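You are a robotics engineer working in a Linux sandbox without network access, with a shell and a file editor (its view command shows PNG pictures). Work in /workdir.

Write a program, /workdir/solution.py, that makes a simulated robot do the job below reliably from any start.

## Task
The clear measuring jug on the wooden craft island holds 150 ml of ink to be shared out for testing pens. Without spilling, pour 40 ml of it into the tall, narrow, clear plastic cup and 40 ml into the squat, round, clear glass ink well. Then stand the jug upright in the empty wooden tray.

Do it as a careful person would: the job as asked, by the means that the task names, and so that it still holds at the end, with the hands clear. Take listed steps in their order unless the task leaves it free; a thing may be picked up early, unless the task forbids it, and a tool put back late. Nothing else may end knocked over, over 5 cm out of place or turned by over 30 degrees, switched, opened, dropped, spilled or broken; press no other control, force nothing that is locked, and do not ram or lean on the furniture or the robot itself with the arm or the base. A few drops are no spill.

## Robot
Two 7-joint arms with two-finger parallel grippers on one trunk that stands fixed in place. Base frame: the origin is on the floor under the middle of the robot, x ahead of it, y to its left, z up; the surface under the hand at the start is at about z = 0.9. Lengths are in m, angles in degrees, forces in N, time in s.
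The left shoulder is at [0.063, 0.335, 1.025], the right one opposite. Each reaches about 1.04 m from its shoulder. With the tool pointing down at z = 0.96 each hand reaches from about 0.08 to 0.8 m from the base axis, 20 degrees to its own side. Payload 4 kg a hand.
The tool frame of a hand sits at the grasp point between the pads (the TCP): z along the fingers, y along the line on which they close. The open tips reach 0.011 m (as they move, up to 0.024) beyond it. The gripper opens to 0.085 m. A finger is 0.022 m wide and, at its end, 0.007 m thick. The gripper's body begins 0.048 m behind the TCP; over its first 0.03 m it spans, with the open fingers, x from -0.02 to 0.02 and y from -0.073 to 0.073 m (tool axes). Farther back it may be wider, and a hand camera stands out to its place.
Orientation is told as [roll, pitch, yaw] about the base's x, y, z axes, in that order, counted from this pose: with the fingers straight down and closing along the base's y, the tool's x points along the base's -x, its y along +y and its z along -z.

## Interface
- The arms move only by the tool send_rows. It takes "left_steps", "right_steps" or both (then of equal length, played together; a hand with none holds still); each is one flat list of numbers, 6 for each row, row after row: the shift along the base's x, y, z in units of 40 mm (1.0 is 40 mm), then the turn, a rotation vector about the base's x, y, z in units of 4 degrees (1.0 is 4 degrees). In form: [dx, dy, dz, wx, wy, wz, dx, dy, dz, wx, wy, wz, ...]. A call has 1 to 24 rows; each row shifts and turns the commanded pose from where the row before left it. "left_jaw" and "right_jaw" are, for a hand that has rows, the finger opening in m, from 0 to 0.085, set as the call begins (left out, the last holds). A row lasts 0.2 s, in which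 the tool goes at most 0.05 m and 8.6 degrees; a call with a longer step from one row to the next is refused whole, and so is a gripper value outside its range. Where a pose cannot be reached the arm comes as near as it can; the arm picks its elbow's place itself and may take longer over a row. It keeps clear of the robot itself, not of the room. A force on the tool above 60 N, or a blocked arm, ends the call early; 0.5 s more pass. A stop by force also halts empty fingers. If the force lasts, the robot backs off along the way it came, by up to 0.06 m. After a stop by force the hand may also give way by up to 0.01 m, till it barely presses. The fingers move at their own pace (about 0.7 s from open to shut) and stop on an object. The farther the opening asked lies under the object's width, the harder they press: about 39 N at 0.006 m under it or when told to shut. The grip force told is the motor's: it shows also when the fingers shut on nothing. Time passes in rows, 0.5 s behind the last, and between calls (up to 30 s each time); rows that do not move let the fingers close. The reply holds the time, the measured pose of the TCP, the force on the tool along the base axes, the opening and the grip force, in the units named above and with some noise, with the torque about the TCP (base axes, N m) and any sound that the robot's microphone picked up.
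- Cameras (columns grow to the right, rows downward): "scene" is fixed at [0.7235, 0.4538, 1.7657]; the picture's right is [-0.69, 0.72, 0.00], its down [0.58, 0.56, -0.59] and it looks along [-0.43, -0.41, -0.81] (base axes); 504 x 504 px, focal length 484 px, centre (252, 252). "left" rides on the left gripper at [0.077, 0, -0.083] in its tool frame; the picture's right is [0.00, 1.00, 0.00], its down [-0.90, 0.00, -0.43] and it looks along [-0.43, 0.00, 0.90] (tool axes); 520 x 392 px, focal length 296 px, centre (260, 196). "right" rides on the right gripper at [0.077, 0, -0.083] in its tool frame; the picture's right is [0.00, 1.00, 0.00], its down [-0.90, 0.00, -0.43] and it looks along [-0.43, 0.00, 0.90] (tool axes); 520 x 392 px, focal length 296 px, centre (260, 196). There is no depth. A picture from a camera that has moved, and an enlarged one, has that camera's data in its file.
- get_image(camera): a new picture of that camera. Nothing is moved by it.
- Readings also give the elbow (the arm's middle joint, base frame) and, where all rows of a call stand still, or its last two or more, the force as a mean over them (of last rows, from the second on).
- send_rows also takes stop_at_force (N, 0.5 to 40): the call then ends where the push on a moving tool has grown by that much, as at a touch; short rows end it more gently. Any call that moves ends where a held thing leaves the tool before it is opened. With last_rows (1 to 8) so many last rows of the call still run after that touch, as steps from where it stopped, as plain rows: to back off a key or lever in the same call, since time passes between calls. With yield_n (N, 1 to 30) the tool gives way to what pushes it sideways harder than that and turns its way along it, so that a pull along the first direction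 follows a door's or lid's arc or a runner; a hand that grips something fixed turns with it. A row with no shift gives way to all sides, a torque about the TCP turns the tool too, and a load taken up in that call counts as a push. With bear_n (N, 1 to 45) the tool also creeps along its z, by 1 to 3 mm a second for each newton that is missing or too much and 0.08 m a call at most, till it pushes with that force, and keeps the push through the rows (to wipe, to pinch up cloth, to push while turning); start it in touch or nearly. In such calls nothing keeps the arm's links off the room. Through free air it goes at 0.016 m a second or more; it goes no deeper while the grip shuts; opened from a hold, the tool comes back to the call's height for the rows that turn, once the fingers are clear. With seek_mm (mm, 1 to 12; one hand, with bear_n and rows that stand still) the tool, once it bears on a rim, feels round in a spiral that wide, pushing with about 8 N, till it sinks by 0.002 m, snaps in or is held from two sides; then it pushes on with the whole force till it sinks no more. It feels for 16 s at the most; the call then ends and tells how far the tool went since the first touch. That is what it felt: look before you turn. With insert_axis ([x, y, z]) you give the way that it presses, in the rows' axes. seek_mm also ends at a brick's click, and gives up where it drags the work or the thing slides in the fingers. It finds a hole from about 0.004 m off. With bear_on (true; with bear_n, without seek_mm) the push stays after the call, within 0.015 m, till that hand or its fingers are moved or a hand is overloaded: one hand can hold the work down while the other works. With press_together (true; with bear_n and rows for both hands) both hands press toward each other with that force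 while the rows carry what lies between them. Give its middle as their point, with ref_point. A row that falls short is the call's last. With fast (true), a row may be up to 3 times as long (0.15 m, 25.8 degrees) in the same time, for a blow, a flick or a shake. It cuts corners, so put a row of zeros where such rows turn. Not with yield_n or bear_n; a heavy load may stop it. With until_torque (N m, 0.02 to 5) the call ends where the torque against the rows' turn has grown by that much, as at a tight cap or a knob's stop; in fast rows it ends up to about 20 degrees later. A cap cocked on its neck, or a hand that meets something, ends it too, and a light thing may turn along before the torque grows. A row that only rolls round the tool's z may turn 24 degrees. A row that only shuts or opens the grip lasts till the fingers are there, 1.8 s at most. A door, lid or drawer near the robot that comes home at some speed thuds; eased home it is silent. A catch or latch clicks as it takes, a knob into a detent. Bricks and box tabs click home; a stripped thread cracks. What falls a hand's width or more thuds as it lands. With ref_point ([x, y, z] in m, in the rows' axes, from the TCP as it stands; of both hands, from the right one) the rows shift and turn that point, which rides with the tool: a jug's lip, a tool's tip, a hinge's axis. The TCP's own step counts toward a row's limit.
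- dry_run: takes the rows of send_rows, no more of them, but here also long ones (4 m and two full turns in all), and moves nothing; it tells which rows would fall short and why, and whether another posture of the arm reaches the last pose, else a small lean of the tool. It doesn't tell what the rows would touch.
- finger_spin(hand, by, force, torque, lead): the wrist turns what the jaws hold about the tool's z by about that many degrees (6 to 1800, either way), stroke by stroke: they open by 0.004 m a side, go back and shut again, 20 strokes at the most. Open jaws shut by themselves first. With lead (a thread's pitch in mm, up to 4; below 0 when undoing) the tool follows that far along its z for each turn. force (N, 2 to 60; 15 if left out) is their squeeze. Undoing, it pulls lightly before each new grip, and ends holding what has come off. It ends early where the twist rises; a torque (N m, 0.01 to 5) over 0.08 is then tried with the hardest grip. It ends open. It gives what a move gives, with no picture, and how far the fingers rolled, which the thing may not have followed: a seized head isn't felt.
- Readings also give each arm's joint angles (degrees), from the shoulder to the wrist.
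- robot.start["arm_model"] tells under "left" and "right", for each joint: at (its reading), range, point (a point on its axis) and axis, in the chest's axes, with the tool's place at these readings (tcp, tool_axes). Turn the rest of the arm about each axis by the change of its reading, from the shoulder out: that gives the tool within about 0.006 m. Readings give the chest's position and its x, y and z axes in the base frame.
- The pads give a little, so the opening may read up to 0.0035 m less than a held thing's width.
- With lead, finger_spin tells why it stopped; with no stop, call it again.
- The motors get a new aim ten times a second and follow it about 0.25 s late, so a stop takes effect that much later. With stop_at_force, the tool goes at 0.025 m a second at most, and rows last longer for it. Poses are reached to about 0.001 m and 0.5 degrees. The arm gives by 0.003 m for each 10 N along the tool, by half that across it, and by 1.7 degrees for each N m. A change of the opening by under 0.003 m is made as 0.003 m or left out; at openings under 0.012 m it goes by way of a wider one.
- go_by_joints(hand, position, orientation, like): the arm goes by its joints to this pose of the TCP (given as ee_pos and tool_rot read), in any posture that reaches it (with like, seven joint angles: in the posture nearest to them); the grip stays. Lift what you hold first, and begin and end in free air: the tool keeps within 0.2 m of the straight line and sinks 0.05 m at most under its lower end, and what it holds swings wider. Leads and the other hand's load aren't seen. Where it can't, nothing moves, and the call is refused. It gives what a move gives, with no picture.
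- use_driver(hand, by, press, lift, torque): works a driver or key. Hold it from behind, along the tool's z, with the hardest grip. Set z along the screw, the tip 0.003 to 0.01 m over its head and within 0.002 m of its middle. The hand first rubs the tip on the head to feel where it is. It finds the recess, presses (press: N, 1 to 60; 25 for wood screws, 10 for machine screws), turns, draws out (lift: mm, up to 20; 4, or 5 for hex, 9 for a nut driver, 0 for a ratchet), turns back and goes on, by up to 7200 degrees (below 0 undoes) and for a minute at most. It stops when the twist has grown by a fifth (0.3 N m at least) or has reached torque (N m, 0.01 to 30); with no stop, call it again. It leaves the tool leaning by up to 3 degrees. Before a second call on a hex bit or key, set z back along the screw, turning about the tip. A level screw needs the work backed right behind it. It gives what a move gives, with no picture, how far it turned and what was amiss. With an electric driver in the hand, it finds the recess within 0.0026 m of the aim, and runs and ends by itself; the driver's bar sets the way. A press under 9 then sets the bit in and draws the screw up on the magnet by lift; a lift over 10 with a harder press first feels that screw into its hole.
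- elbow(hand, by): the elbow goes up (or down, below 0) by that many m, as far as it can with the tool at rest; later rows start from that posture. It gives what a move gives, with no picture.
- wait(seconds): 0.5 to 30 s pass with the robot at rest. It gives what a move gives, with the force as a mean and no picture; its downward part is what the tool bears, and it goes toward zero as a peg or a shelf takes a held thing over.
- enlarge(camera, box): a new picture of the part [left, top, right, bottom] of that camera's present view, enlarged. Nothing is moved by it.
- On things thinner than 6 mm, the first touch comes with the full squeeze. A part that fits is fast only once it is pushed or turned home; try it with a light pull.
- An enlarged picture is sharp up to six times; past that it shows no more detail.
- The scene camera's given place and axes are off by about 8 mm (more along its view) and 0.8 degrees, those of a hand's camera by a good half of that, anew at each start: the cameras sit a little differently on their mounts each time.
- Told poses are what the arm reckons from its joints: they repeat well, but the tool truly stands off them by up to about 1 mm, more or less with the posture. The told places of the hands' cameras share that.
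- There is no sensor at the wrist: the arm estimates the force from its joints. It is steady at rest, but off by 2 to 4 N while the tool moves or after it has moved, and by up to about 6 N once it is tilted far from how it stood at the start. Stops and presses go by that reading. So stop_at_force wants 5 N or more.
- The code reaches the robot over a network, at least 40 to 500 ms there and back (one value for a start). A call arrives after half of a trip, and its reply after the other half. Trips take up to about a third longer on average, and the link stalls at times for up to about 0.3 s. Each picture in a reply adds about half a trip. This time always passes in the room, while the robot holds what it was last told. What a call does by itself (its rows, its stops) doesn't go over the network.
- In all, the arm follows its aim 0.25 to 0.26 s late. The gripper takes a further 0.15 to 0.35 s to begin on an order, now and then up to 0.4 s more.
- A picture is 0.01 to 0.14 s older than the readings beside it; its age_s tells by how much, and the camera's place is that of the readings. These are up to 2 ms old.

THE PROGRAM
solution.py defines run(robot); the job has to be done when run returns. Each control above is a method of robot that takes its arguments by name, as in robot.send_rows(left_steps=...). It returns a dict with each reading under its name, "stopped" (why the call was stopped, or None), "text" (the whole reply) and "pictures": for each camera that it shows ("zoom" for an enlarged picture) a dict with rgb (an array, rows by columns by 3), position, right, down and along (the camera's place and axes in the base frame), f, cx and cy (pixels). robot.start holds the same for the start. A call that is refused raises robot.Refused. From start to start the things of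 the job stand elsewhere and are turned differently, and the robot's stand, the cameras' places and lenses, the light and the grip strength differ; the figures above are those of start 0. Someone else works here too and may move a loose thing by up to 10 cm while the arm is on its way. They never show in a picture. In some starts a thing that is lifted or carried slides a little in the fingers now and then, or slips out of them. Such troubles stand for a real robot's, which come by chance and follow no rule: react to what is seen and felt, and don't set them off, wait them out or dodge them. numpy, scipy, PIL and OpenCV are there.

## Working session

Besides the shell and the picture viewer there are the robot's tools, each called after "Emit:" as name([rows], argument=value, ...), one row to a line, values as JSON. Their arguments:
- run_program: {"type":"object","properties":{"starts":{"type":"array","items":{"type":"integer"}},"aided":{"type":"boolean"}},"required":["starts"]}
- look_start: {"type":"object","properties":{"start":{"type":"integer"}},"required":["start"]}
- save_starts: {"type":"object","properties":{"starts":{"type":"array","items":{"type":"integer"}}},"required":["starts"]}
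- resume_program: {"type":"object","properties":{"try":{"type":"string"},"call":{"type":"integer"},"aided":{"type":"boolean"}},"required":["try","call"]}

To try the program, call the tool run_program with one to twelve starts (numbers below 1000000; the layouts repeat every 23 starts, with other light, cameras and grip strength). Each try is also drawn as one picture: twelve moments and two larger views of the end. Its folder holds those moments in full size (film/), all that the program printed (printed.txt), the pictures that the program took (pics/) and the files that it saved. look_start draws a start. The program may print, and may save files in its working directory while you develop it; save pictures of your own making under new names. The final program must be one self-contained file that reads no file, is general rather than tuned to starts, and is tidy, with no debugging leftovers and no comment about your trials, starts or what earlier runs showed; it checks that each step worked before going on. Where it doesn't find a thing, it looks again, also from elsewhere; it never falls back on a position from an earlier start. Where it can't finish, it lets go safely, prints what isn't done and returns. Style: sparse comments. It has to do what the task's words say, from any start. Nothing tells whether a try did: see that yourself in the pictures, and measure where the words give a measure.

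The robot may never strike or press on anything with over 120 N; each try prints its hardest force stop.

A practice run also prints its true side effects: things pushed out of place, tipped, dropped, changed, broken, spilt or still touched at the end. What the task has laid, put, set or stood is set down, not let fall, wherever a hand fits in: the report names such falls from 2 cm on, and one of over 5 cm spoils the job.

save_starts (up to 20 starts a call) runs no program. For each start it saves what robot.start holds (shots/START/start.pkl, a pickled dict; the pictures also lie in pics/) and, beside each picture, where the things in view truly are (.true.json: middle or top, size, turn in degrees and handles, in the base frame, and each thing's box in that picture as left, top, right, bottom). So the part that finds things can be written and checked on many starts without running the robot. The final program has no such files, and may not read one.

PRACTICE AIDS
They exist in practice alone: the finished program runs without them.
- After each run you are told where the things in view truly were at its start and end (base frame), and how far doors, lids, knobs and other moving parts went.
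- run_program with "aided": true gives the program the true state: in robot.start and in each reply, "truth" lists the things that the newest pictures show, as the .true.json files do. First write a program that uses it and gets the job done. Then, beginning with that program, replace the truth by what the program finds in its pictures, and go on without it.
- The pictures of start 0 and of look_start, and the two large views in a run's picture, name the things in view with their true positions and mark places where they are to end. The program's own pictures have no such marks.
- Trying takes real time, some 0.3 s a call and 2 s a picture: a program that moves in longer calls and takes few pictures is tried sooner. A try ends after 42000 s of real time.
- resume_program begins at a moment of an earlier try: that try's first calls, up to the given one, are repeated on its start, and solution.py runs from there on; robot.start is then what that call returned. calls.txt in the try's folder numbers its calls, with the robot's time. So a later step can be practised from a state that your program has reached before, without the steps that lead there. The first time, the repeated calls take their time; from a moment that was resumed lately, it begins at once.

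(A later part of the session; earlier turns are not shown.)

View /workdir/tmp/scenes0.png

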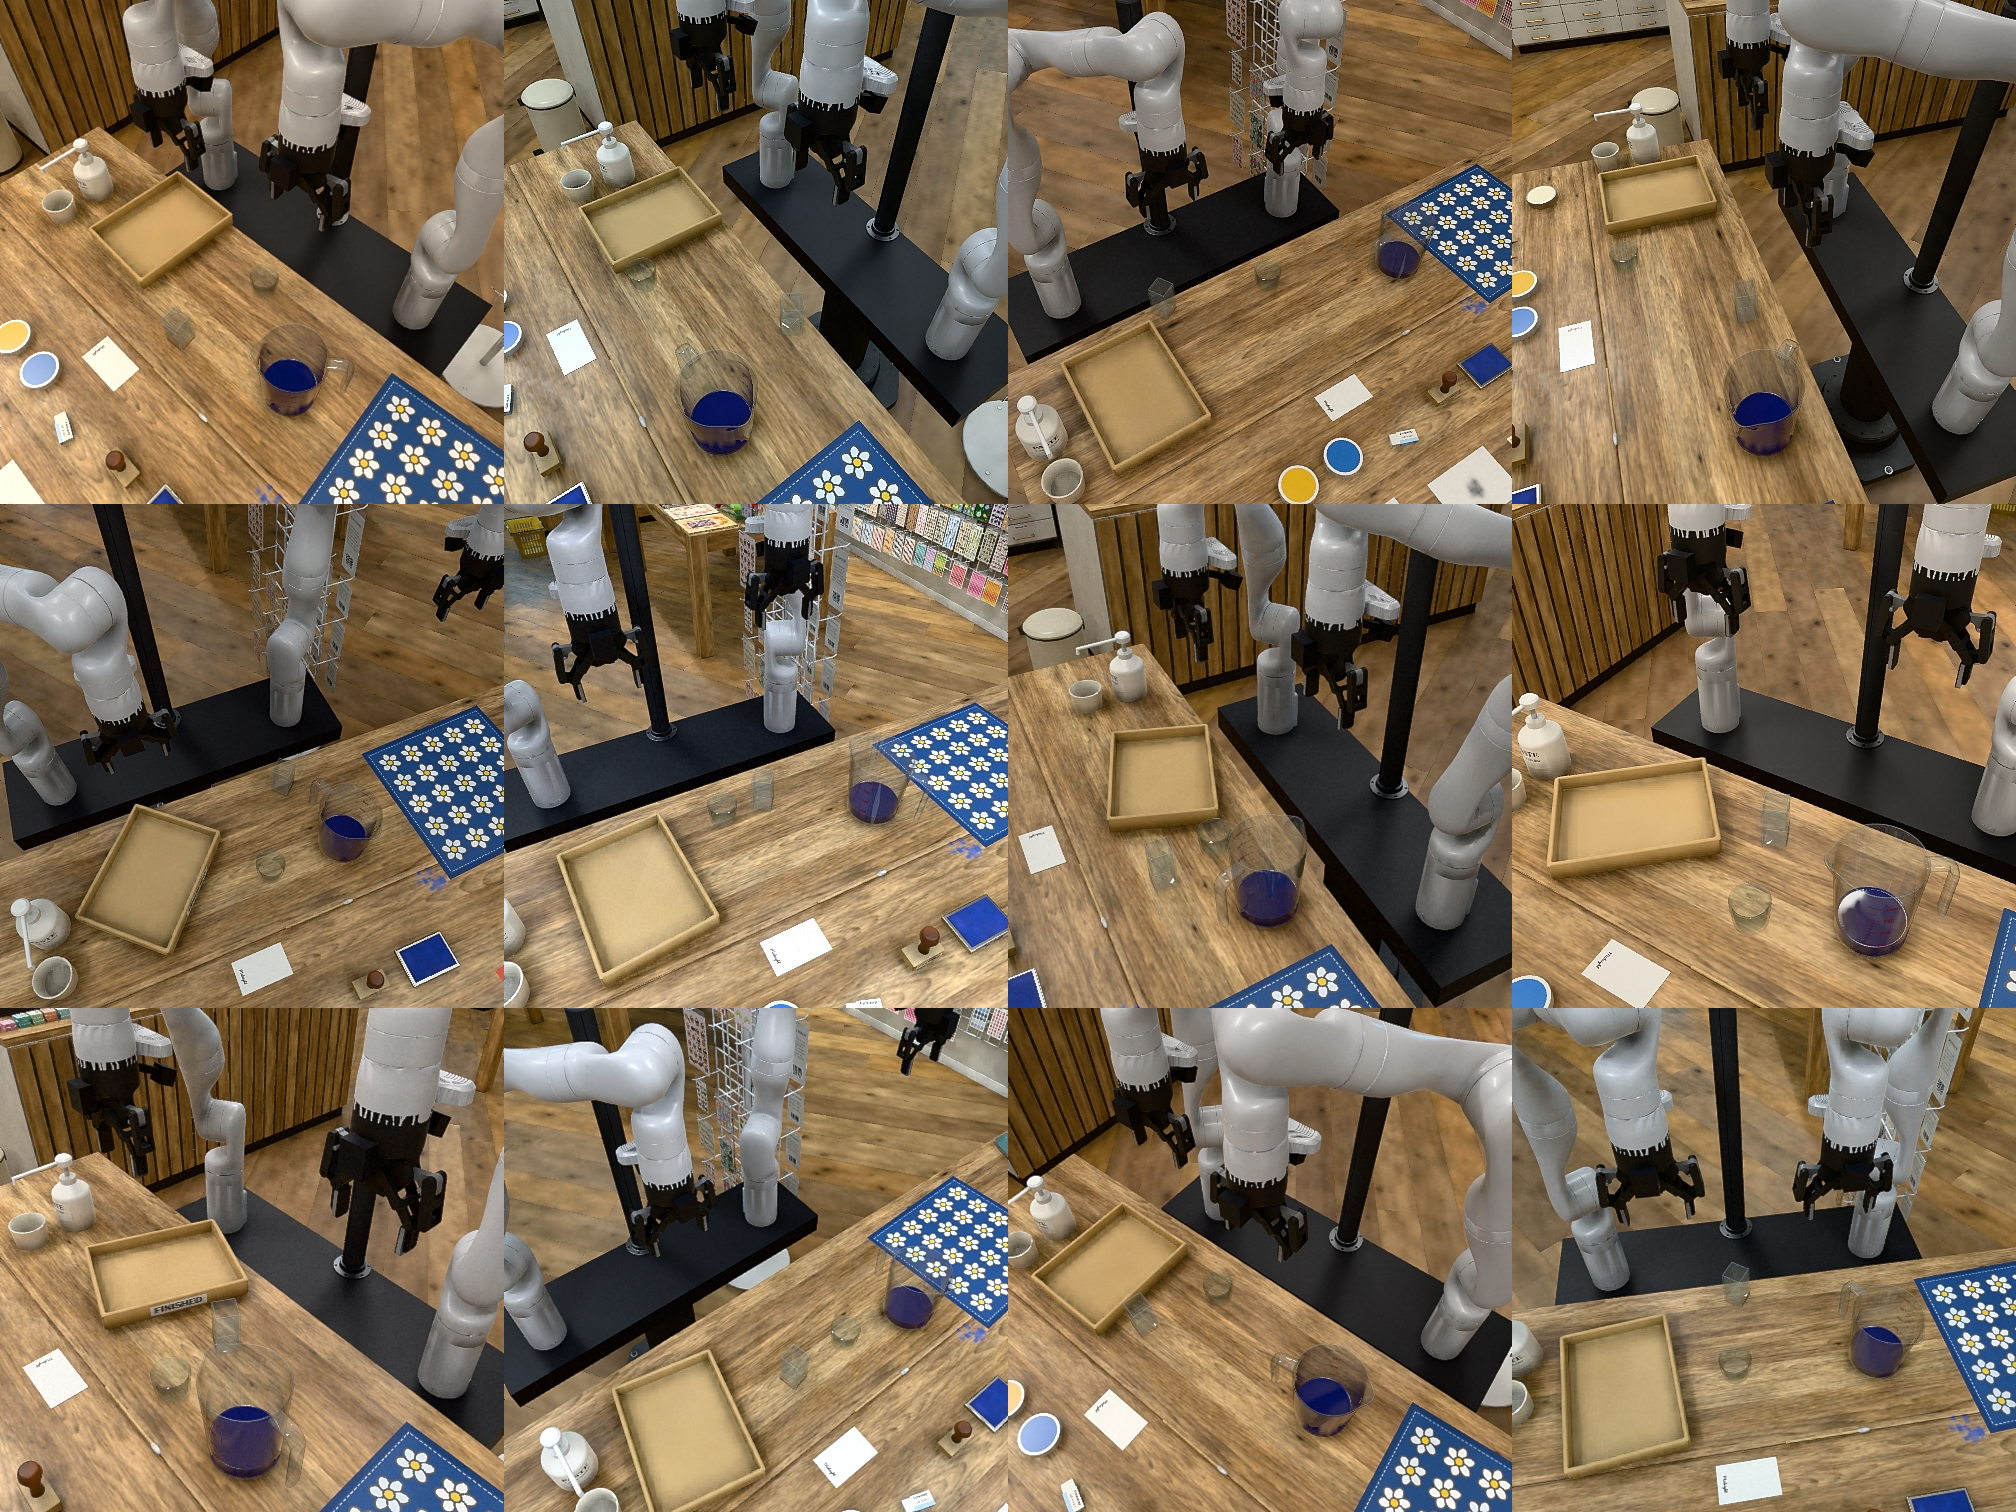

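View /workdir/tmp/scenes1.png

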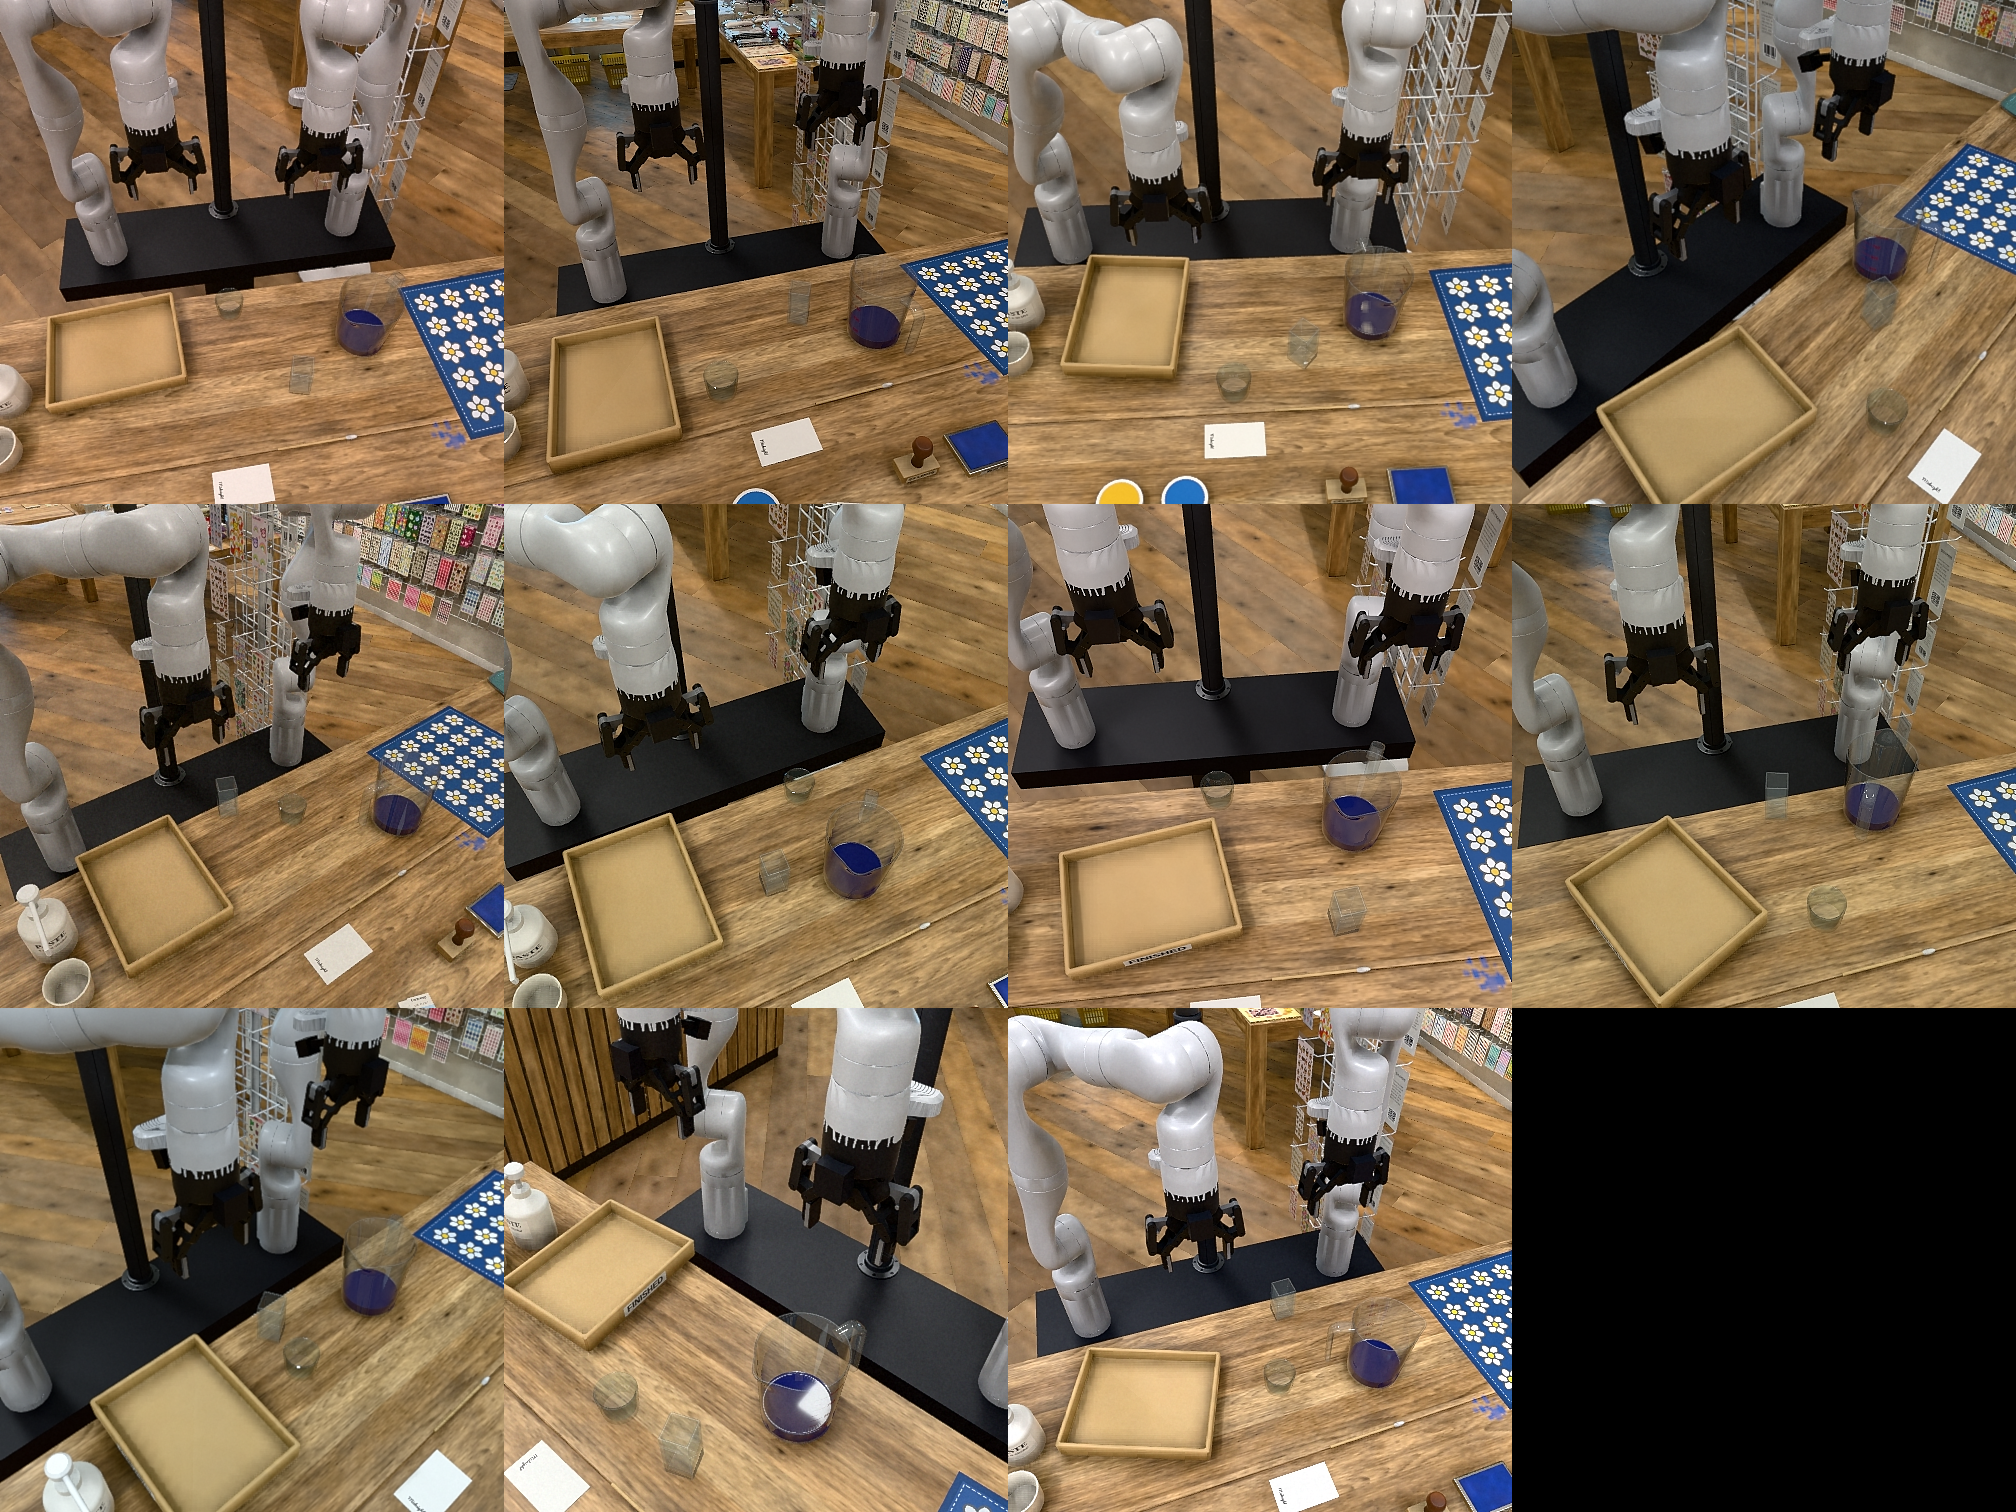

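View /workdir/tmp/left0.png

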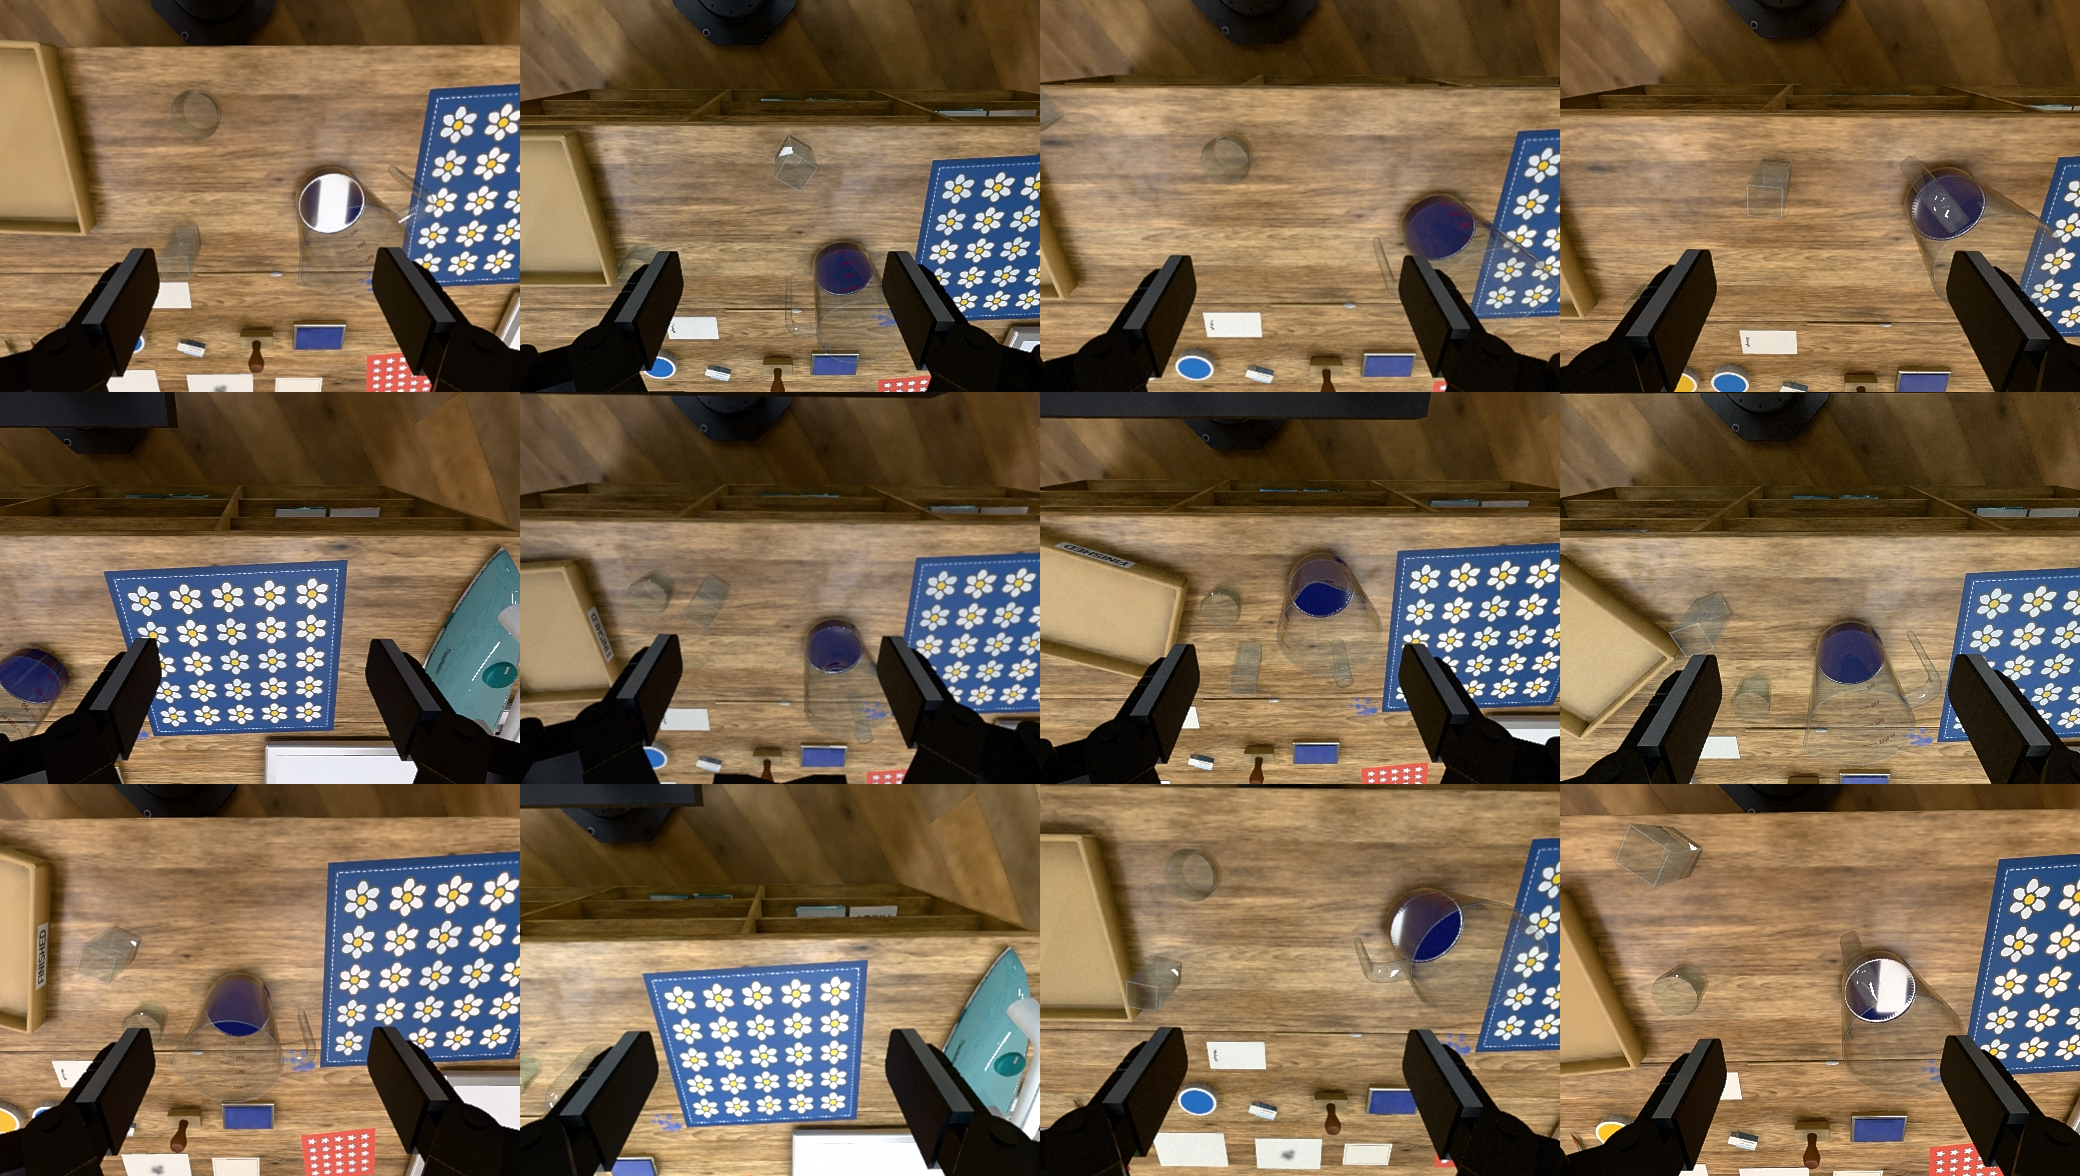

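```bash
cd /workdir; cat > explore_lib.py <<'EOF'
import numpy as np, pickle, time
from scipy.spatial.transform import Rotation as Rot
R0=np.diag([-1.,1,-1])
CAM_P=np.array([0.077,0,-0.083])
CAM_R=np.array([[0,1,0],[-0.9029,0,-0.4299],[-0.4299,0,0.9029]]).T
def unit(v):
    v=np.asarray(v,float); return v/np.linalg.norm(v)
class B:
    def __init__(s,robot):
        s.r=robot; s.last=robot.start; s.log=[]
        s.cmd={h:s.pose(h) for h in('left','right')}
    def pose(s,h):
        return np.array(s.last[h+'_ee_pos']),Rot.from_euler('xyz',s.last[h+'_tool_rot'],degrees=True).as_matrix()@R0
    def keep(s,rep,tag=''):
        if 'left_ee_pos' in rep: s.last=rep
        s.log.append((tag,rep)); return rep
    def move(s,h,p,R=None,step=0.04,turn=7,jaw=None,hold=0,**kw):
        p0,Ra=s.cmd[h]; R=Ra if R is None else R; p=np.array(p,float)
        w=Rot.from_matrix(R@Ra.T).as_rotvec(degrees=True)
        n=int(max(1,np.ceil(np.linalg.norm(p-p0)/step),np.ceil(np.linalg.norm(w)/turn)))
        row=list((p-p0)/n/0.04)+list(w/n/4)
        rows=[row]*n+[[0]*6]*hold
        while rows:
            a={h+'_steps':[float(x) for r in rows[:24] for x in r]}; rows=rows[24:]
            if jaw is not None: a[h+'_jaw']=jaw
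            rep=s.keep(s.r.send_rows(**a,**kw),'move')
            if rep['stopped']: print('STOP',rep['stopped']); s.cmd[h]=s.pose(h); return rep
        s.cmd[h]=(p,R)
        q,Q=s.pose(h); e=np.linalg.norm(q-p); ea=np.degrees(Rot.from_matrix(Q@R.T).magnitude())
        if e>0.004 or ea>2: print('short',h,e,ea,rep['text'][:600]); s.cmd[h]=(q,Q)
        return rep
    def campose(s,c,target,downhint):
        a=unit(np.array(target)-c); r=unit(np.cross(downhint,a)); d=np.cross(a,r)
        R=np.array([r,d,a]).T@CAM_R.T
        return np.array(c)-R@CAM_P,R
    def img(s,cam,tag=''):
        return s.keep(s.r.get_image(camera=cam),tag)
    def zoom(s,cam,box,tag=''):
        return s.keep(s.r.enlarge(camera=cam,box=[int(b) for b in box]),tag)
    def save(s,name='log.pkl'):
        pickle.dump(s.log,open(name,'wb'))
def proj(p,X):
    d=np.asarray(X)-p['position']; z=d@p['along']
    return np.stack([p['cx']+p['f']*(d@p['right'])/z,p['cy']+p['f']*(d@p['down'])/z],-1)
def truth(rep):
    return rep.get('truth')
EOF
cat explore_lib.py > solution.py; cat >> solution.py <<'EOF'
def run(robot):
    b=B(robot)
    T=robot.start['truth']; print(type(T), T if not isinstance(T,list) else T[:4])
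    sc=robot.start['pictures']['scene']
    things=T if isinstance(T,list) else T.get('things',None)
    P={t['name']:t for t in things}
    for n,half in(('measuring jug',60),('pen cup',42),('ink well',42)):
        u=proj(sc,P[n]['centre']); t=time.time()
        rep=b.zoom('scene',[u[0]-half,u[1]-half,u[0]+half,u[1]+half],n)
        print(time.time()-t,rep.keys(),rep['text'],{k:(v if k!='rgb' else v.shape) for k,v in rep['pictures']['zoom'].items()})
    j=np.array(P['measuring jug']['centre'])
    b.move('right',[0.33,-0.3,1.25])
    p,R=b.campose(j+[-0.001,0,0.33],j,[1,0,0]); rep=b.move('left',p,R); print(rep['text'],rep['pictures'].keys())
    rep=b.img('left','jugtop'); print(rep['text'],rep.keys())
    b.zoom('left',[130,98,390,294],'jugtop')
    for n in('pen cup','ink well'):
        c=np.array(P[n]['centre'])
        p,R=b.campose(c+[-0.001,0,0.28],c,[1,0,0]); b.move('left',p,R)
        b.img('left',n); b.zoom('left',[200,151,320,241],n)
    b.save()
EOF
```

```text
(no output)
```

Emit:
run_program(starts=[0], aided=true)

```text
start 0: the program ran to its end; ended at 10 s after 13 calls; force stops 0; side effects: none; picture: runs/003_start0/film.png
truly, at the start (base frame, m): measuring jug middle [0.447, 0.284, 0.972], turned 126.0 degrees; pen cup middle [0.523, 0.05, 0.942], turned 6.0 degrees; ink well middle [0.325, 0.09, 0.923], turned 130.0 degrees; finished work tray middle [0.369, -0.186, 0.917], turned -3.0 degrees; paste pump middle [0.415, -0.4, 1.044], slid to -0.0 (shut 0.0, open 0.013); paste dispenser middle [0.396, -0.4, 0.956], turned 90.0 degrees; swatch card middle [0.65, -0.01, 0.901], turned 0.0 degrees; ink swab middle [0.6, 0.134, 0.904], turned 90.0 degrees; paste pot middle [0.496, -0.4, 0.923], turned 0.0 degrees
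truly, at the end (base frame, m): measuring jug middle [0.447, 0.284, 0.972], turned 126.0 degrees; pen cup middle [0.523, 0.05, 0.942], turned 6.0 degrees; ink well middle [0.325, 0.09, 0.923], turned 130.0 degrees; finished work tray middle [0.369, -0.186, 0.917], turned -3.0 degrees; paste pump middle [0.415, -0.4, 1.044], slid to -0.0 (shut 0.0, open 0.013); ink swab middle [0.6, 0.134, 0.904], turned 90.0 degrees; paste dispenser middle [0.396, -0.4, 0.956], turned 90.0 degrees; swatch card middle [0.65, -0.01, 0.901], turned 0.0 degrees; paste pot middle [0.496, -0.4, 0.923], turned 0.0 degrees; book plate stamp middle [0.75, 0.16, 0.937], turned 90.0 degrees
truly, parts that move: paste pump slides from 0 (shut) to 13 (open) mm: -0 at the start, -0 to -0 on the way, -0 at the end
7657]), 'right': array([-0.6906,  0.7232,  0.    ]), 'down': array([ 0.5831,  0.5568, -0.5916]), 'along': array([-0.4278, -0.4085, -0.8063]), 'f': 2905.6, 'cx': 222.0, 'cy': 72.0, 'age_s': 0.1, 'rgb': (504, 504, 3)}
short left 0.09232280826194184 13.193379680931693 time_s: 5.7
left_ee_pos: [0.4082, 0.2285, 1.2103]
left_tool_rot: [-0.3, 12.1, 0.2]
left_ft_force: [0.5, -1.0, -0.3]
left_torque: [-0.13, 0.04, -0.05]
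left_grip_width: 0.0853
left_grip_force: 0.0
left_joint angles: [1.5, 18.1, -19.6, 56.8, 1.6, 117.3, 159.5]
left_elbow: [0.1893, 0.3321, 1.425]
left hand out of reach, approached as far as the arm can: row 3 (row 3: joint 6 at its end (1 is at the shoulder); short by 0.018 m and 3.0 degrees)
right_ee_pos: [0.3305, -0.2991, 1.2493]
right_tool_rot: [-0.1, 0.0, -0.1]
right_ft_force: [-0.7, -0.1, 2.0]
right_torque: [0.08, -0.21, -0.13]
right_grip_wid
time_s: 5.7
left_ee_pos: [0.4082, 0.2285, 1.2103]
left_tool_rot: [-0.3, 12.1, 0.2]
left_ft_force: [0.5, -1.0, -0.3]
left_torque: [-0.13, 0.04, -0.05]
left_grip_width: 0.0853
left_grip_force: 0.0
left_joint angles: [1.5, 18.1, -19.6, 56.8, 1.6, 117.3, 159.5]
left_elbow: [0.1893, 0.3321, 1.425]
left hand out of reach, approached as far as the arm can: row 3 (row 3: joint 6 at its end (1 is at the shoulder); short by 0.018 m and 3.0 degrees)
right_ee_pos: [0.3305, -0.2991, 1.2493]
right_tool_rot: [-0.1, 0.0, -0.1]
right_ft_force: [-0.7, -0.1, 2.0]
right_torque: [0.08, -0.21, -0.13]
right_grip_width: 0.0853
right_grip_force: 0.1
right_joint angles: [18.6, -3.2, 11.2, 71.9, 0.7, 111.3, 172.7]
right_elbow: [0.041, -0.3419, 1.4451]
left joints allow a turn about the tool's z of: [20.0, -340.0]
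chest position: [-0.0, 0.0001, 1.0249]
chest axes: [[1.0, 0.0, 0.0], [0.0, 1.0, 0.0], [0.0, 0.0, 1.0]] dict_keys([])
taken dict_keys(['stopped', 'text', 'taken', 'truth', 'pictures'])
short left 0.22362491535391665 11.759821187271685 time_s: 7.0
left_ee_pos: [0.4231, 0.2084, 1.1989]
left_tool_rot: [-0.2, 13.5, -0.3]
left_ft_force: [0.8, -0.5, -0.5]
left_torque: [0.02, 0.33, 0.0]
left_grip_width: 0.0853
left_grip_force: 0.2
left_joint angles: [6.9, 21.5, -15.2, 54.0, 0.5, 117.8, 158.7]
left_elbow: [0.212, 0.317, 1.4171]
left hand out of reach, approached as far as the arm can: row 1 (row 1: joint 6 at its end (1 is at the shoulder); short by 0.009 m and 1.0 degrees)
right_ee_pos: [0.3306, -0.2995, 1.2496]
right_tool_rot: [-0.1, 0.0, -0.1]
right_ft_force: [-0.8, -1.2, 1.0]
right_torque: [0.14, -0.15, -0.06]
right_grip_width:
```

```bash
cd /workdir; ls -R runs/003_start0 | head -60; cat runs/003_start0/calls.txt | cut -c1-200; head -c 3000 runs/003_start0/printed.txt
```

```text
runs/003_start0:
calls.txt
film
film.png
log.pkl
pics
printed.txt
solution.py

runs/003_start0/film:
00_0s.png
01_0s.png
02_0s.png
03_6s.png
04_6s.png
05_6s.png
06_6s.png
07_6s.png
08_6s.png
09_10s.png
10_10s.png
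11_10s.png

runs/003_start0/pics:
000_left.json
000_left.png
000_right.json
000_right.png
000_scene.json
000_scene.png
001_zoom.json
001_zoom.png
002_zoom.json
002_zoom.png
003_zoom.json
003_zoom.png
007_left.json
007_left.png
008_zoom.json
008_zoom.png
010_left.json
010_left.png
011_zoom.json
011_zoom.png
013_left.json
013_left.png
014_zoom.json
014_zoom.png
1 0.1 s enlarge
2 0.3 s enlarge
3 0.6 s enlarge
4 3.3 s send_rows
5 5.7 s send_rows
6 5.8 s get_image
7 6.0 s enlarge
8 7.0 s send_rows
9 7.1 s get_image
10 7.4 s enlarge
11 9.2 s send_rows
12 9.4 s get_image
13 9.6 s enlarge
<class 'list'> [{'name': 'measuring jug', 'centre': [0.447, 0.284, 0.972], 'size': [0.173, 0.12, 0.145], 'yaw': 126.0, 'tilt': 0, 'foot_top_z': [0.9, 1.045], 'handles': [[0.4, 0.349, 0.98]]}, {'name': 'pen cup', 'centre': [0.523, 0.05, 0.942], 'size': [0.04, 0.04, 0.085], 'yaw': 6.0, 'tilt': 0, 'foot_top_z': [0.9, 0.985]}, {'name': 'ink well', 'centre': [0.325, 0.09, 0.923], 'size': [0.06, 0.058, 0.045], 'yaw': 130.0, 'tilt': 0, 'foot_top_z': [0.9, 0.945]}, {'name': 'finished work tray', 'centre': [0.369, -0.186, 0.917], 'size': [0.26, 0.2, 0.035], 'yaw': -3.0, 'tilt': 0, 'foot_top_z': [0.9, 0.935]}]
0.9053452014923096 dict_keys(['stopped', 'text', '4.20 times; it has an f, cx and cy of its own', 'truth', 'pictures']) 4.20 times; it has an f, cx and cy of its own {'position': array([0.7235, 0.4538, 1.7657]), 'right': array([-0.6906,  0.7232,  0.    ]), 'down': array([ 0.5831,  0.5568, -0.5916]), 'along': array([-0.4278, -0.4085, -0.8063]), 'f': 2033.9, 'cx': 88.2, 'cy': -273.0, 'age_s': 0.095, 'rgb': (504, 504, 3)}
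0.7658324241638184 dict_keys(['stopped', 'text', '6.00 times; it has an f, cx and cy of its own', 'truth', 'pictures']) 6.00 times; it has an f, cx and cy of its own {'position': array([0.7235, 0.4538, 1.7657]), 'right': array([-0.6906,  0.7232,  0.    ]), 'down': array([ 0.5831,  0.5568, -0.5916]), 'along': array([-0.4278, -0.4085, -0.8063]), 'f': 2905.6, 'cx': 744.0, 'cy': -210.0, 'age_s': 0.102, 'rgb': (504, 504, 3)}
0.7569999694824219 dict_keys(['stopped', 'text', '6.00 times; it has an f, cx and cy of its own', 'truth', 'pictures']) 6.00 times; it has an f, cx and cy of its own {'position': array([0.7235, 0.4538, 1.7657]), 'right': array([-0.6906,  0.7232,  0.    ]), 'down': array([ 0.5831,  0.5568, -0.5916]), 'along': array([-0.4278, -0.4085, -0.8063]), 'f': 2905.6, 'cx': 222.0, 'cy': 72.0, 'age_s': 0.1, 'rgb': (504, 504, 3)}
short left 0.09232280826194184 13.193379680931693 time_s: 5.7
left_ee_pos: [0.4082, 0.2285, 1.2103]
left_tool_rot: [-0.3, 12.1, 0.2]
left_ft_force: [0.5, -1.0, -0.3]
left_torque: [-0.13, 0.04, -0.05]
left_grip_width: 0.0853
left_grip_force: 0.0
left_joint angles: [1.5, 18.1, -19.6, 56.8, 1.6, 117.3, 159.5]
left_elbow: [0.1893, 0.3321, 1.425]
left hand out of reach, approached as far as the arm can: row 3 (row 3: joint 6 at its end (1 is at the shoulder); short by 0.018 m and 3.0 degrees)
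right_ee_pos: [0.3305, -0.2991, 1.2493]
right_tool_rot: [-0.1, 0.0, -0.1]
right_ft_force: [-0.7, -0.1, 2.0]
right_torque: [0.08, -0.21, -0.13]
right_grip_wid
time_s: 5.7
left_ee_pos: [0.4082, 0.2285, 1.2103]
left_tool_rot: [-0.3, 12.1, 0.2]
left_ft_force: [0.5, -1.0, -0.3]
left_torque: [-0.13, 0.04, -0.05]
left_grip_width: 0.0853
left_grip_force: 0.0
left_joint angles: [1.5, 18.1, -19.6, 56.8, 1.6, 117.3, 159.5]
left_elbow: [0.1893, 0.3321, 1.425]
left hand out of reach, approached as far as the arm can: row 3 (row 3: joint 6 at its end (1 is at the shoulder); short by 0.018 m and 3.0 degrees)
right_ee_pos: [0.3305, -0.2991,
```

```bash
cd /workdir; cat > mont.py <<'EOF'
import sys
from PIL import Image
def mont(files,out,cols=3,scale=1):
    ims=[Image.open(f).convert('RGB') if isinstance(f,str) else Image.fromarray(f) for f in files]
    if scale!=1: ims=[i.resize((int(i.width*scale),int(i.height*scale)),Image.LANCZOS) for i in ims]
    w=max(i.width for i in ims);h=max(i.height for i in ims)
    cols=min(cols,len(ims))
    m=Image.new('RGB',(w*cols,h*((len(ims)+cols-1)//cols)))
    for k,i in enumerate(ims): m.paste(i,(w*(k%cols),h*(k//cols)))
    m.save(out)
if __name__=='__main__':
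    mont(sys.argv[4:],sys.argv[1],int(sys.argv[2]),float(sys.argv[3]))
EOF
python3 mont.py tmp/m.png 3 1 runs/003_start0/pics/*zoom.png
```

```text
(no output)
```

View /workdir/tmp/m.png

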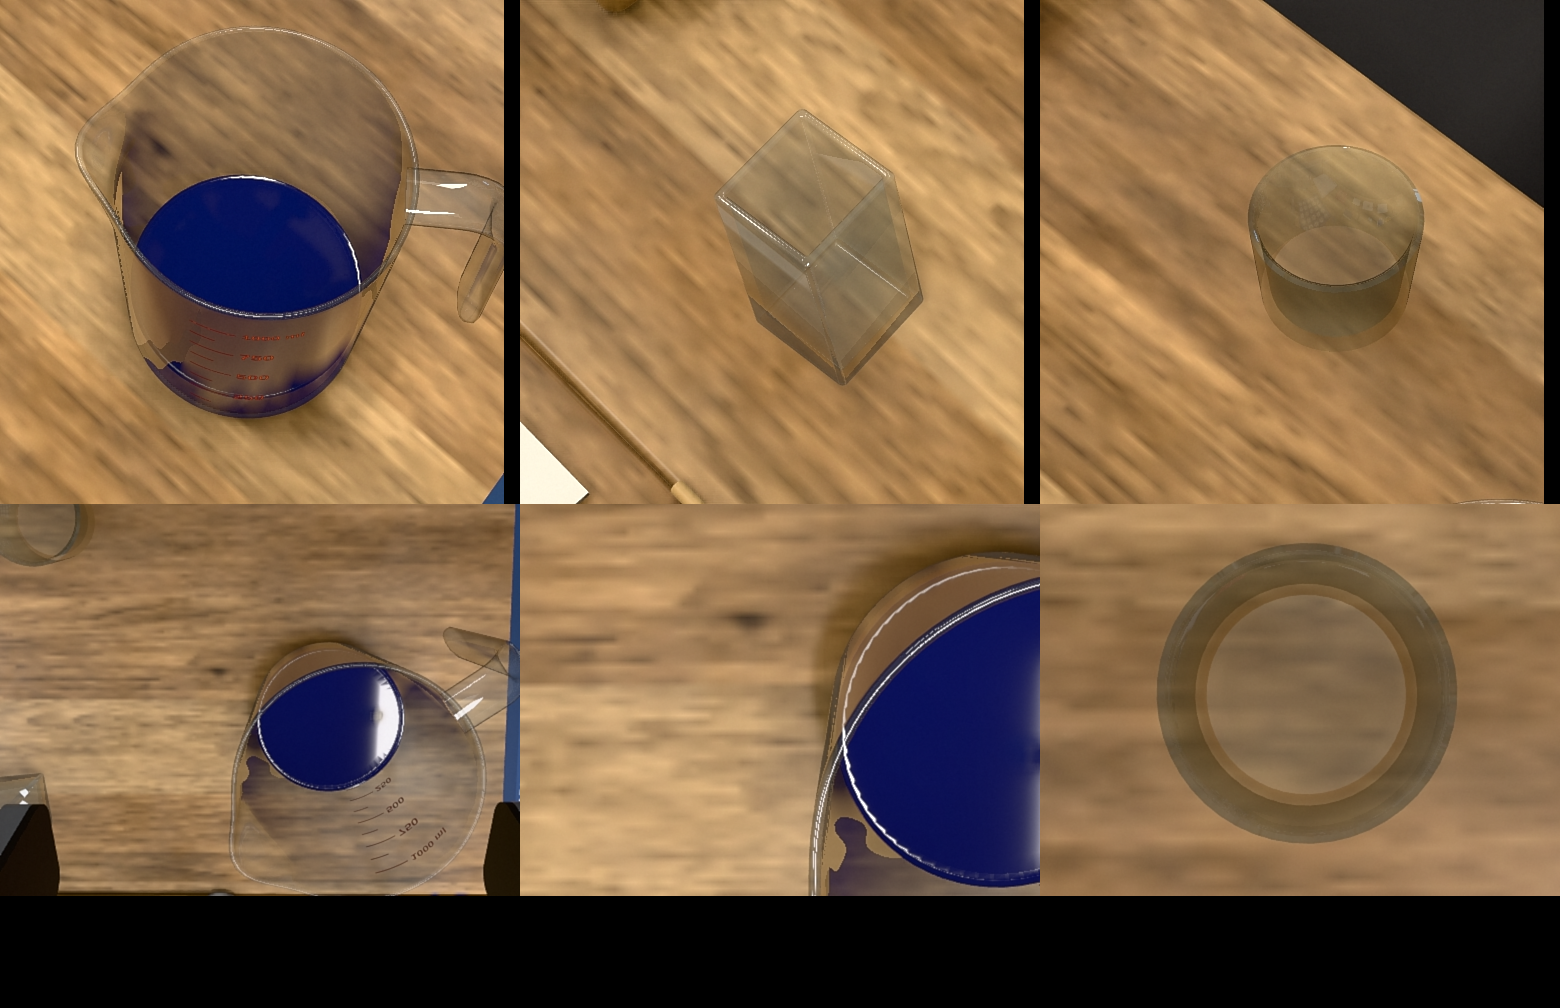

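```bash
cd /workdir; cat > kin.py <<'EOF'
import numpy as np
from scipy.spatial.transform import Rotation as Rot
def rot(axis,ang):
    x,y,z=axis; c,s=np.cos(ang),np.sin(ang); C=1-c
    return np.array([[c+x*x*C,x*y*C-z*s,x*z*C+y*s],[y*x*C+z*s,c+y*y*C,y*z*C-x*s],[z*x*C-y*s,z*y*C+x*s,c+z*z*C]])
def logrot(R):
    v=np.array([R[2,1]-R[1,2],R[0,2]-R[2,0],R[1,0]-R[0,1]])/2
    s=np.linalg.norm(v); c=(np.trace(R)-1)/2
    if s<1e-6: return v if c>0 else Rot.from_matrix(R).as_rotvec()
    return v/s*np.arctan2(s,c)
class Arm:
    def __init__(s,start,h):
        m=start['arm_model'][h]; o=np.array(start['chest position'])
        s.at=np.radians(m['at']); s.lo,s.hi=np.radians(m['range']).T
        s.pt=np.array(m['point'])+o; s.ax=np.array(m['axis']); s.ax/=np.linalg.norm(s.ax,axis=1)[:,None]
        s.tcp=np.array(m['tcp'])+o; s.R=Rot.from_matrix(np.array(m['tool_axes']).T).as_matrix()
    def fk(s,q):
        R=np.eye(3); t=np.zeros(3); P=[];A=[]
        for i in range(7):
            P.append(R@s.pt[i]+t); A.append(R@s.ax[i])
            R=R@rot(s.ax[i],q[i]-s.at[i]); t=P[-1]-R@s.pt[i]
        return R@s.tcp+t,R@s.R,np.array(P),np.array(A)
    def ik(s,p,R,q,it=60,margin=np.radians(3)):
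        q=np.array(q,float); lo,hi=s.lo+margin,s.hi-margin
        for k in range(it):
            t,Q,P,A=s.fk(q)
            e=np.r_[p-t,0.3*logrot(R@Q.T)]
            n=np.linalg.norm(e)
            if n<3e-4: return q
            J=np.vstack([np.cross(A,t-P).T,0.3*A.T])
            e*=min(1,0.15/n)
            for _ in range(3):
                dq=J.T@np.linalg.solve(J@J.T+4e-4*np.eye(6),e)
                bad=((q+dq<lo)&(dq<0)|(q+dq>hi)&(dq>0))&((q<=lo+1e-6)|(q>=hi-1e-6))
                if not bad.any(): break
                J[:,bad]=0
            q=np.clip(q+dq*min(1,0.4/(np.abs(dq).max()+1e-9)),lo,hi)
        return None
EOF
python3 -c "
import pickle,numpy as np,time
from kin import *
st=pickle.load(open('shots/0/start.pkl','rb'))
log=pickle.load(open('runs/003_start0/log.pkl','rb'))
for h in ('left','right'):
  a=Arm(st,h)
  for tag,r in log:
    if 'left_ee_pos' in r:
        p,R,P,A=a.fk(np.radians(r[h+'_joint angles']))
        print(h,(p-r[h+'_ee_pos']).round(4),Rot.from_matrix(R@np.diag([-1,1,-1])).as_euler('xyz',degrees=True).round(1),r[h+'_tool_rot'],P[3].round(3),r[h+'_elbow'])
  p,R,P,A=a.fk(np.zeros(7)); print(P.round(4),A.round(3),p,R.round(3))
t=time.time(); print(np.degrees(a.ik(np.array([.5,0,1.0]),np.diag([-1.,1,-1]),a.at)),time.time()-t)
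print(log[3][1])
" | cut -c1-1500
```

```text
left [ 0.0001 -0.0001 -0.0001] [-0.   0.  -0.1] [0.0, 0.0, 0.0] [0.079 0.326 1.445] [0.0782, 0.326, 1.4452]
left [ 0.      0.0002 -0.0001] [-0.3 12.1  0.3] [-0.3, 12.1, 0.2] [0.189 0.332 1.426] [0.1893, 0.3321, 1.425]
left [-0.0001  0.0004 -0.0002] [-0.1 13.6 -0.2] [-0.2, 13.5, -0.3] [0.212 0.317 1.417] [0.212, 0.317, 1.4171]
left [-0.0002 -0.0001  0.0002] [-0.1 25.2  0.3] [-0.2, 25.2, 0.3] [0.239 0.28  1.402] [0.2392, 0.2801, 1.4022]
[[0.06   0.3301 0.8965]
 [0.06   0.3355 1.0249]
 [0.06   0.3419 1.2353]
 [0.06   0.3355 1.4457]
 [0.0601 0.3291 1.6542]
 [0.06   0.3289 1.7601]
 [0.0601 0.3288 1.9276]] [[ 0.  0. -1.]
 [ 0.  1.  0.]
 [ 0.  0.  1.]
 [-0.  1. -0.]
 [ 0.  0.  1.]
 [-0.  1. -0.]
 [ 0.  0.  1.]] [0.06013792 0.32880716 2.06955272] [[-1.  0.  0.]
 [-0. -1.  0.]
 [ 0.  0.  1.]]
right [-0.0003 -0.      0.0002] [-0.   0.1 -0.1] [-0.1, 0.0, -0.1] [ 0.041 -0.342  1.445] [0.041, -0.3419, 1.4451]
right [-0.0003 -0.0001  0.0003] [-0.   0.1 -0.1] [-0.1, 0.0, -0.1] [ 0.041 -0.342  1.445] [0.041, -0.3419, 1.4451]
right [-0.0001  0.0003  0.0005] [-0. -0. -0.] [-0.1, 0.0, -0.1] [ 0.041 -0.342  1.445] [0.041, -0.3419, 1.4451]
right [-0.0002 -0.0001 -0.    ] [-0.   0.1 -0.1] [-0.1, 0.0, -0.1] [ 0.041 -0.342  1.445] [0.041, -0.3419, 1.4451]
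[[ 0.06   -0.3299  0.8965]
 [ 0.06   -0.3353  1.0249]
 [ 0.06   -0.3417  1.2353]
 [ 0.06   -0.3353  1.4456]
 [ 0.0599 -0.3289  1.6541]
 [ 0.0599 -0.3287  1.76  ]
 [ 0.0598 -0.3286  1.9275]] [[ 0.  0.  1.]
 [ 0.  1.  0.]
 [ 0.  0. -1.]
 [ 0.  1.  0.]
 [ 0. -0. -1.]
 [ 0.  1.  0.]
 [ 0. -0. -1.]] [ 0.05976911 -0.32855467  2.06949458] [[-1. -0. -0.]
 [ 0. -1.  0.]
 [-0.  0.  1.]]
[ 36.48653153  35.02214878  -0.46296002  66.00498771   0.27231897
  78.97564842 143.07802267] 0.0010716915130615234
{'stopped': None, 'text': "time_s: 3.3\nleft_ee_pos: [0.3354, 0.1697, 1.2277]\nleft_tool_rot: [0.0, 0.0, 0.0]\nleft_ft_force: [0.4, -0.1, -0.1]\nleft_torque: [0.03, 0.11, 0.01]\nleft_grip_width: 0.0853\nleft_grip_force: 0.0\nleft_joint angles: [29.6, 2.5, -0.4, 70.5, 0.0, 107.0, 150.1]\nleft_elbow: [0.0782, 0.326, 1.4452]\nright_ee_pos: [0.3305, -0.2992, 1.2494]\nright_tool_rot: [-0.1, 0.0, -0.1]\nright_ft_force: [-1.6, -0.3, 0.9]\nright_torque: [0.12, -0.3, -0.13]\nright_grip_width: 0.0853\nright_grip_force: 0.2\nright_joint angles: [18.6, -3.2, 11.2, 71.9, 0.7, 111.3, 172.7]\nright_elbow: [0.041, -0.3419, 1.4451]\nright joints allow a turn about the tool's z of: [350.0, 0.0]\nchest position: [-0.0, 0.0001, 1.0249]\nchest axes: [[1.0, 0.0, 0.0], [0.0, 1.0, 0.0], [0.0, 0.0, 1.0]]", 'time_s': 3.3, 'left_ee_pos': [0.3354, 0.1697, 1.2277], 'left_tool_rot': [0.0, 0.0, 0.0], 'left_ft_force': [0.4, -0.1, -0.1], 'left_torque': [0.03, 0.11, 0.01], 'left_grip_width': 0.0853, 'left_grip_force': 0.0, 'left_joint angles': [29.6, 2.5, -0.4, 70.5, 0.0, 107.0, 150.1], 'left_elbow': [0.0782, 0.326, 1.4452], 'right_ee_pos': [0.3305, -0.2992, 1.2494], 'right_tool_rot': [-0.1, 0.0, -0.1], 'right_ft_force': [-1.6, -0.3, 0.9], 'right_torque': [0.12, -0.3, -0.13], 'right_grip_width': 0.0853, 'right_grip_force':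 0.2, 'right_joint angles': [18.6, -3.2, 11.2, 71.9, 0.7, 111.3, 172.7], 'right_elbow': [0.041, -0.3419, 1.4451], "right joints allow a turn about the tool's z of": [350.0, 0.0], 'chest posi
```

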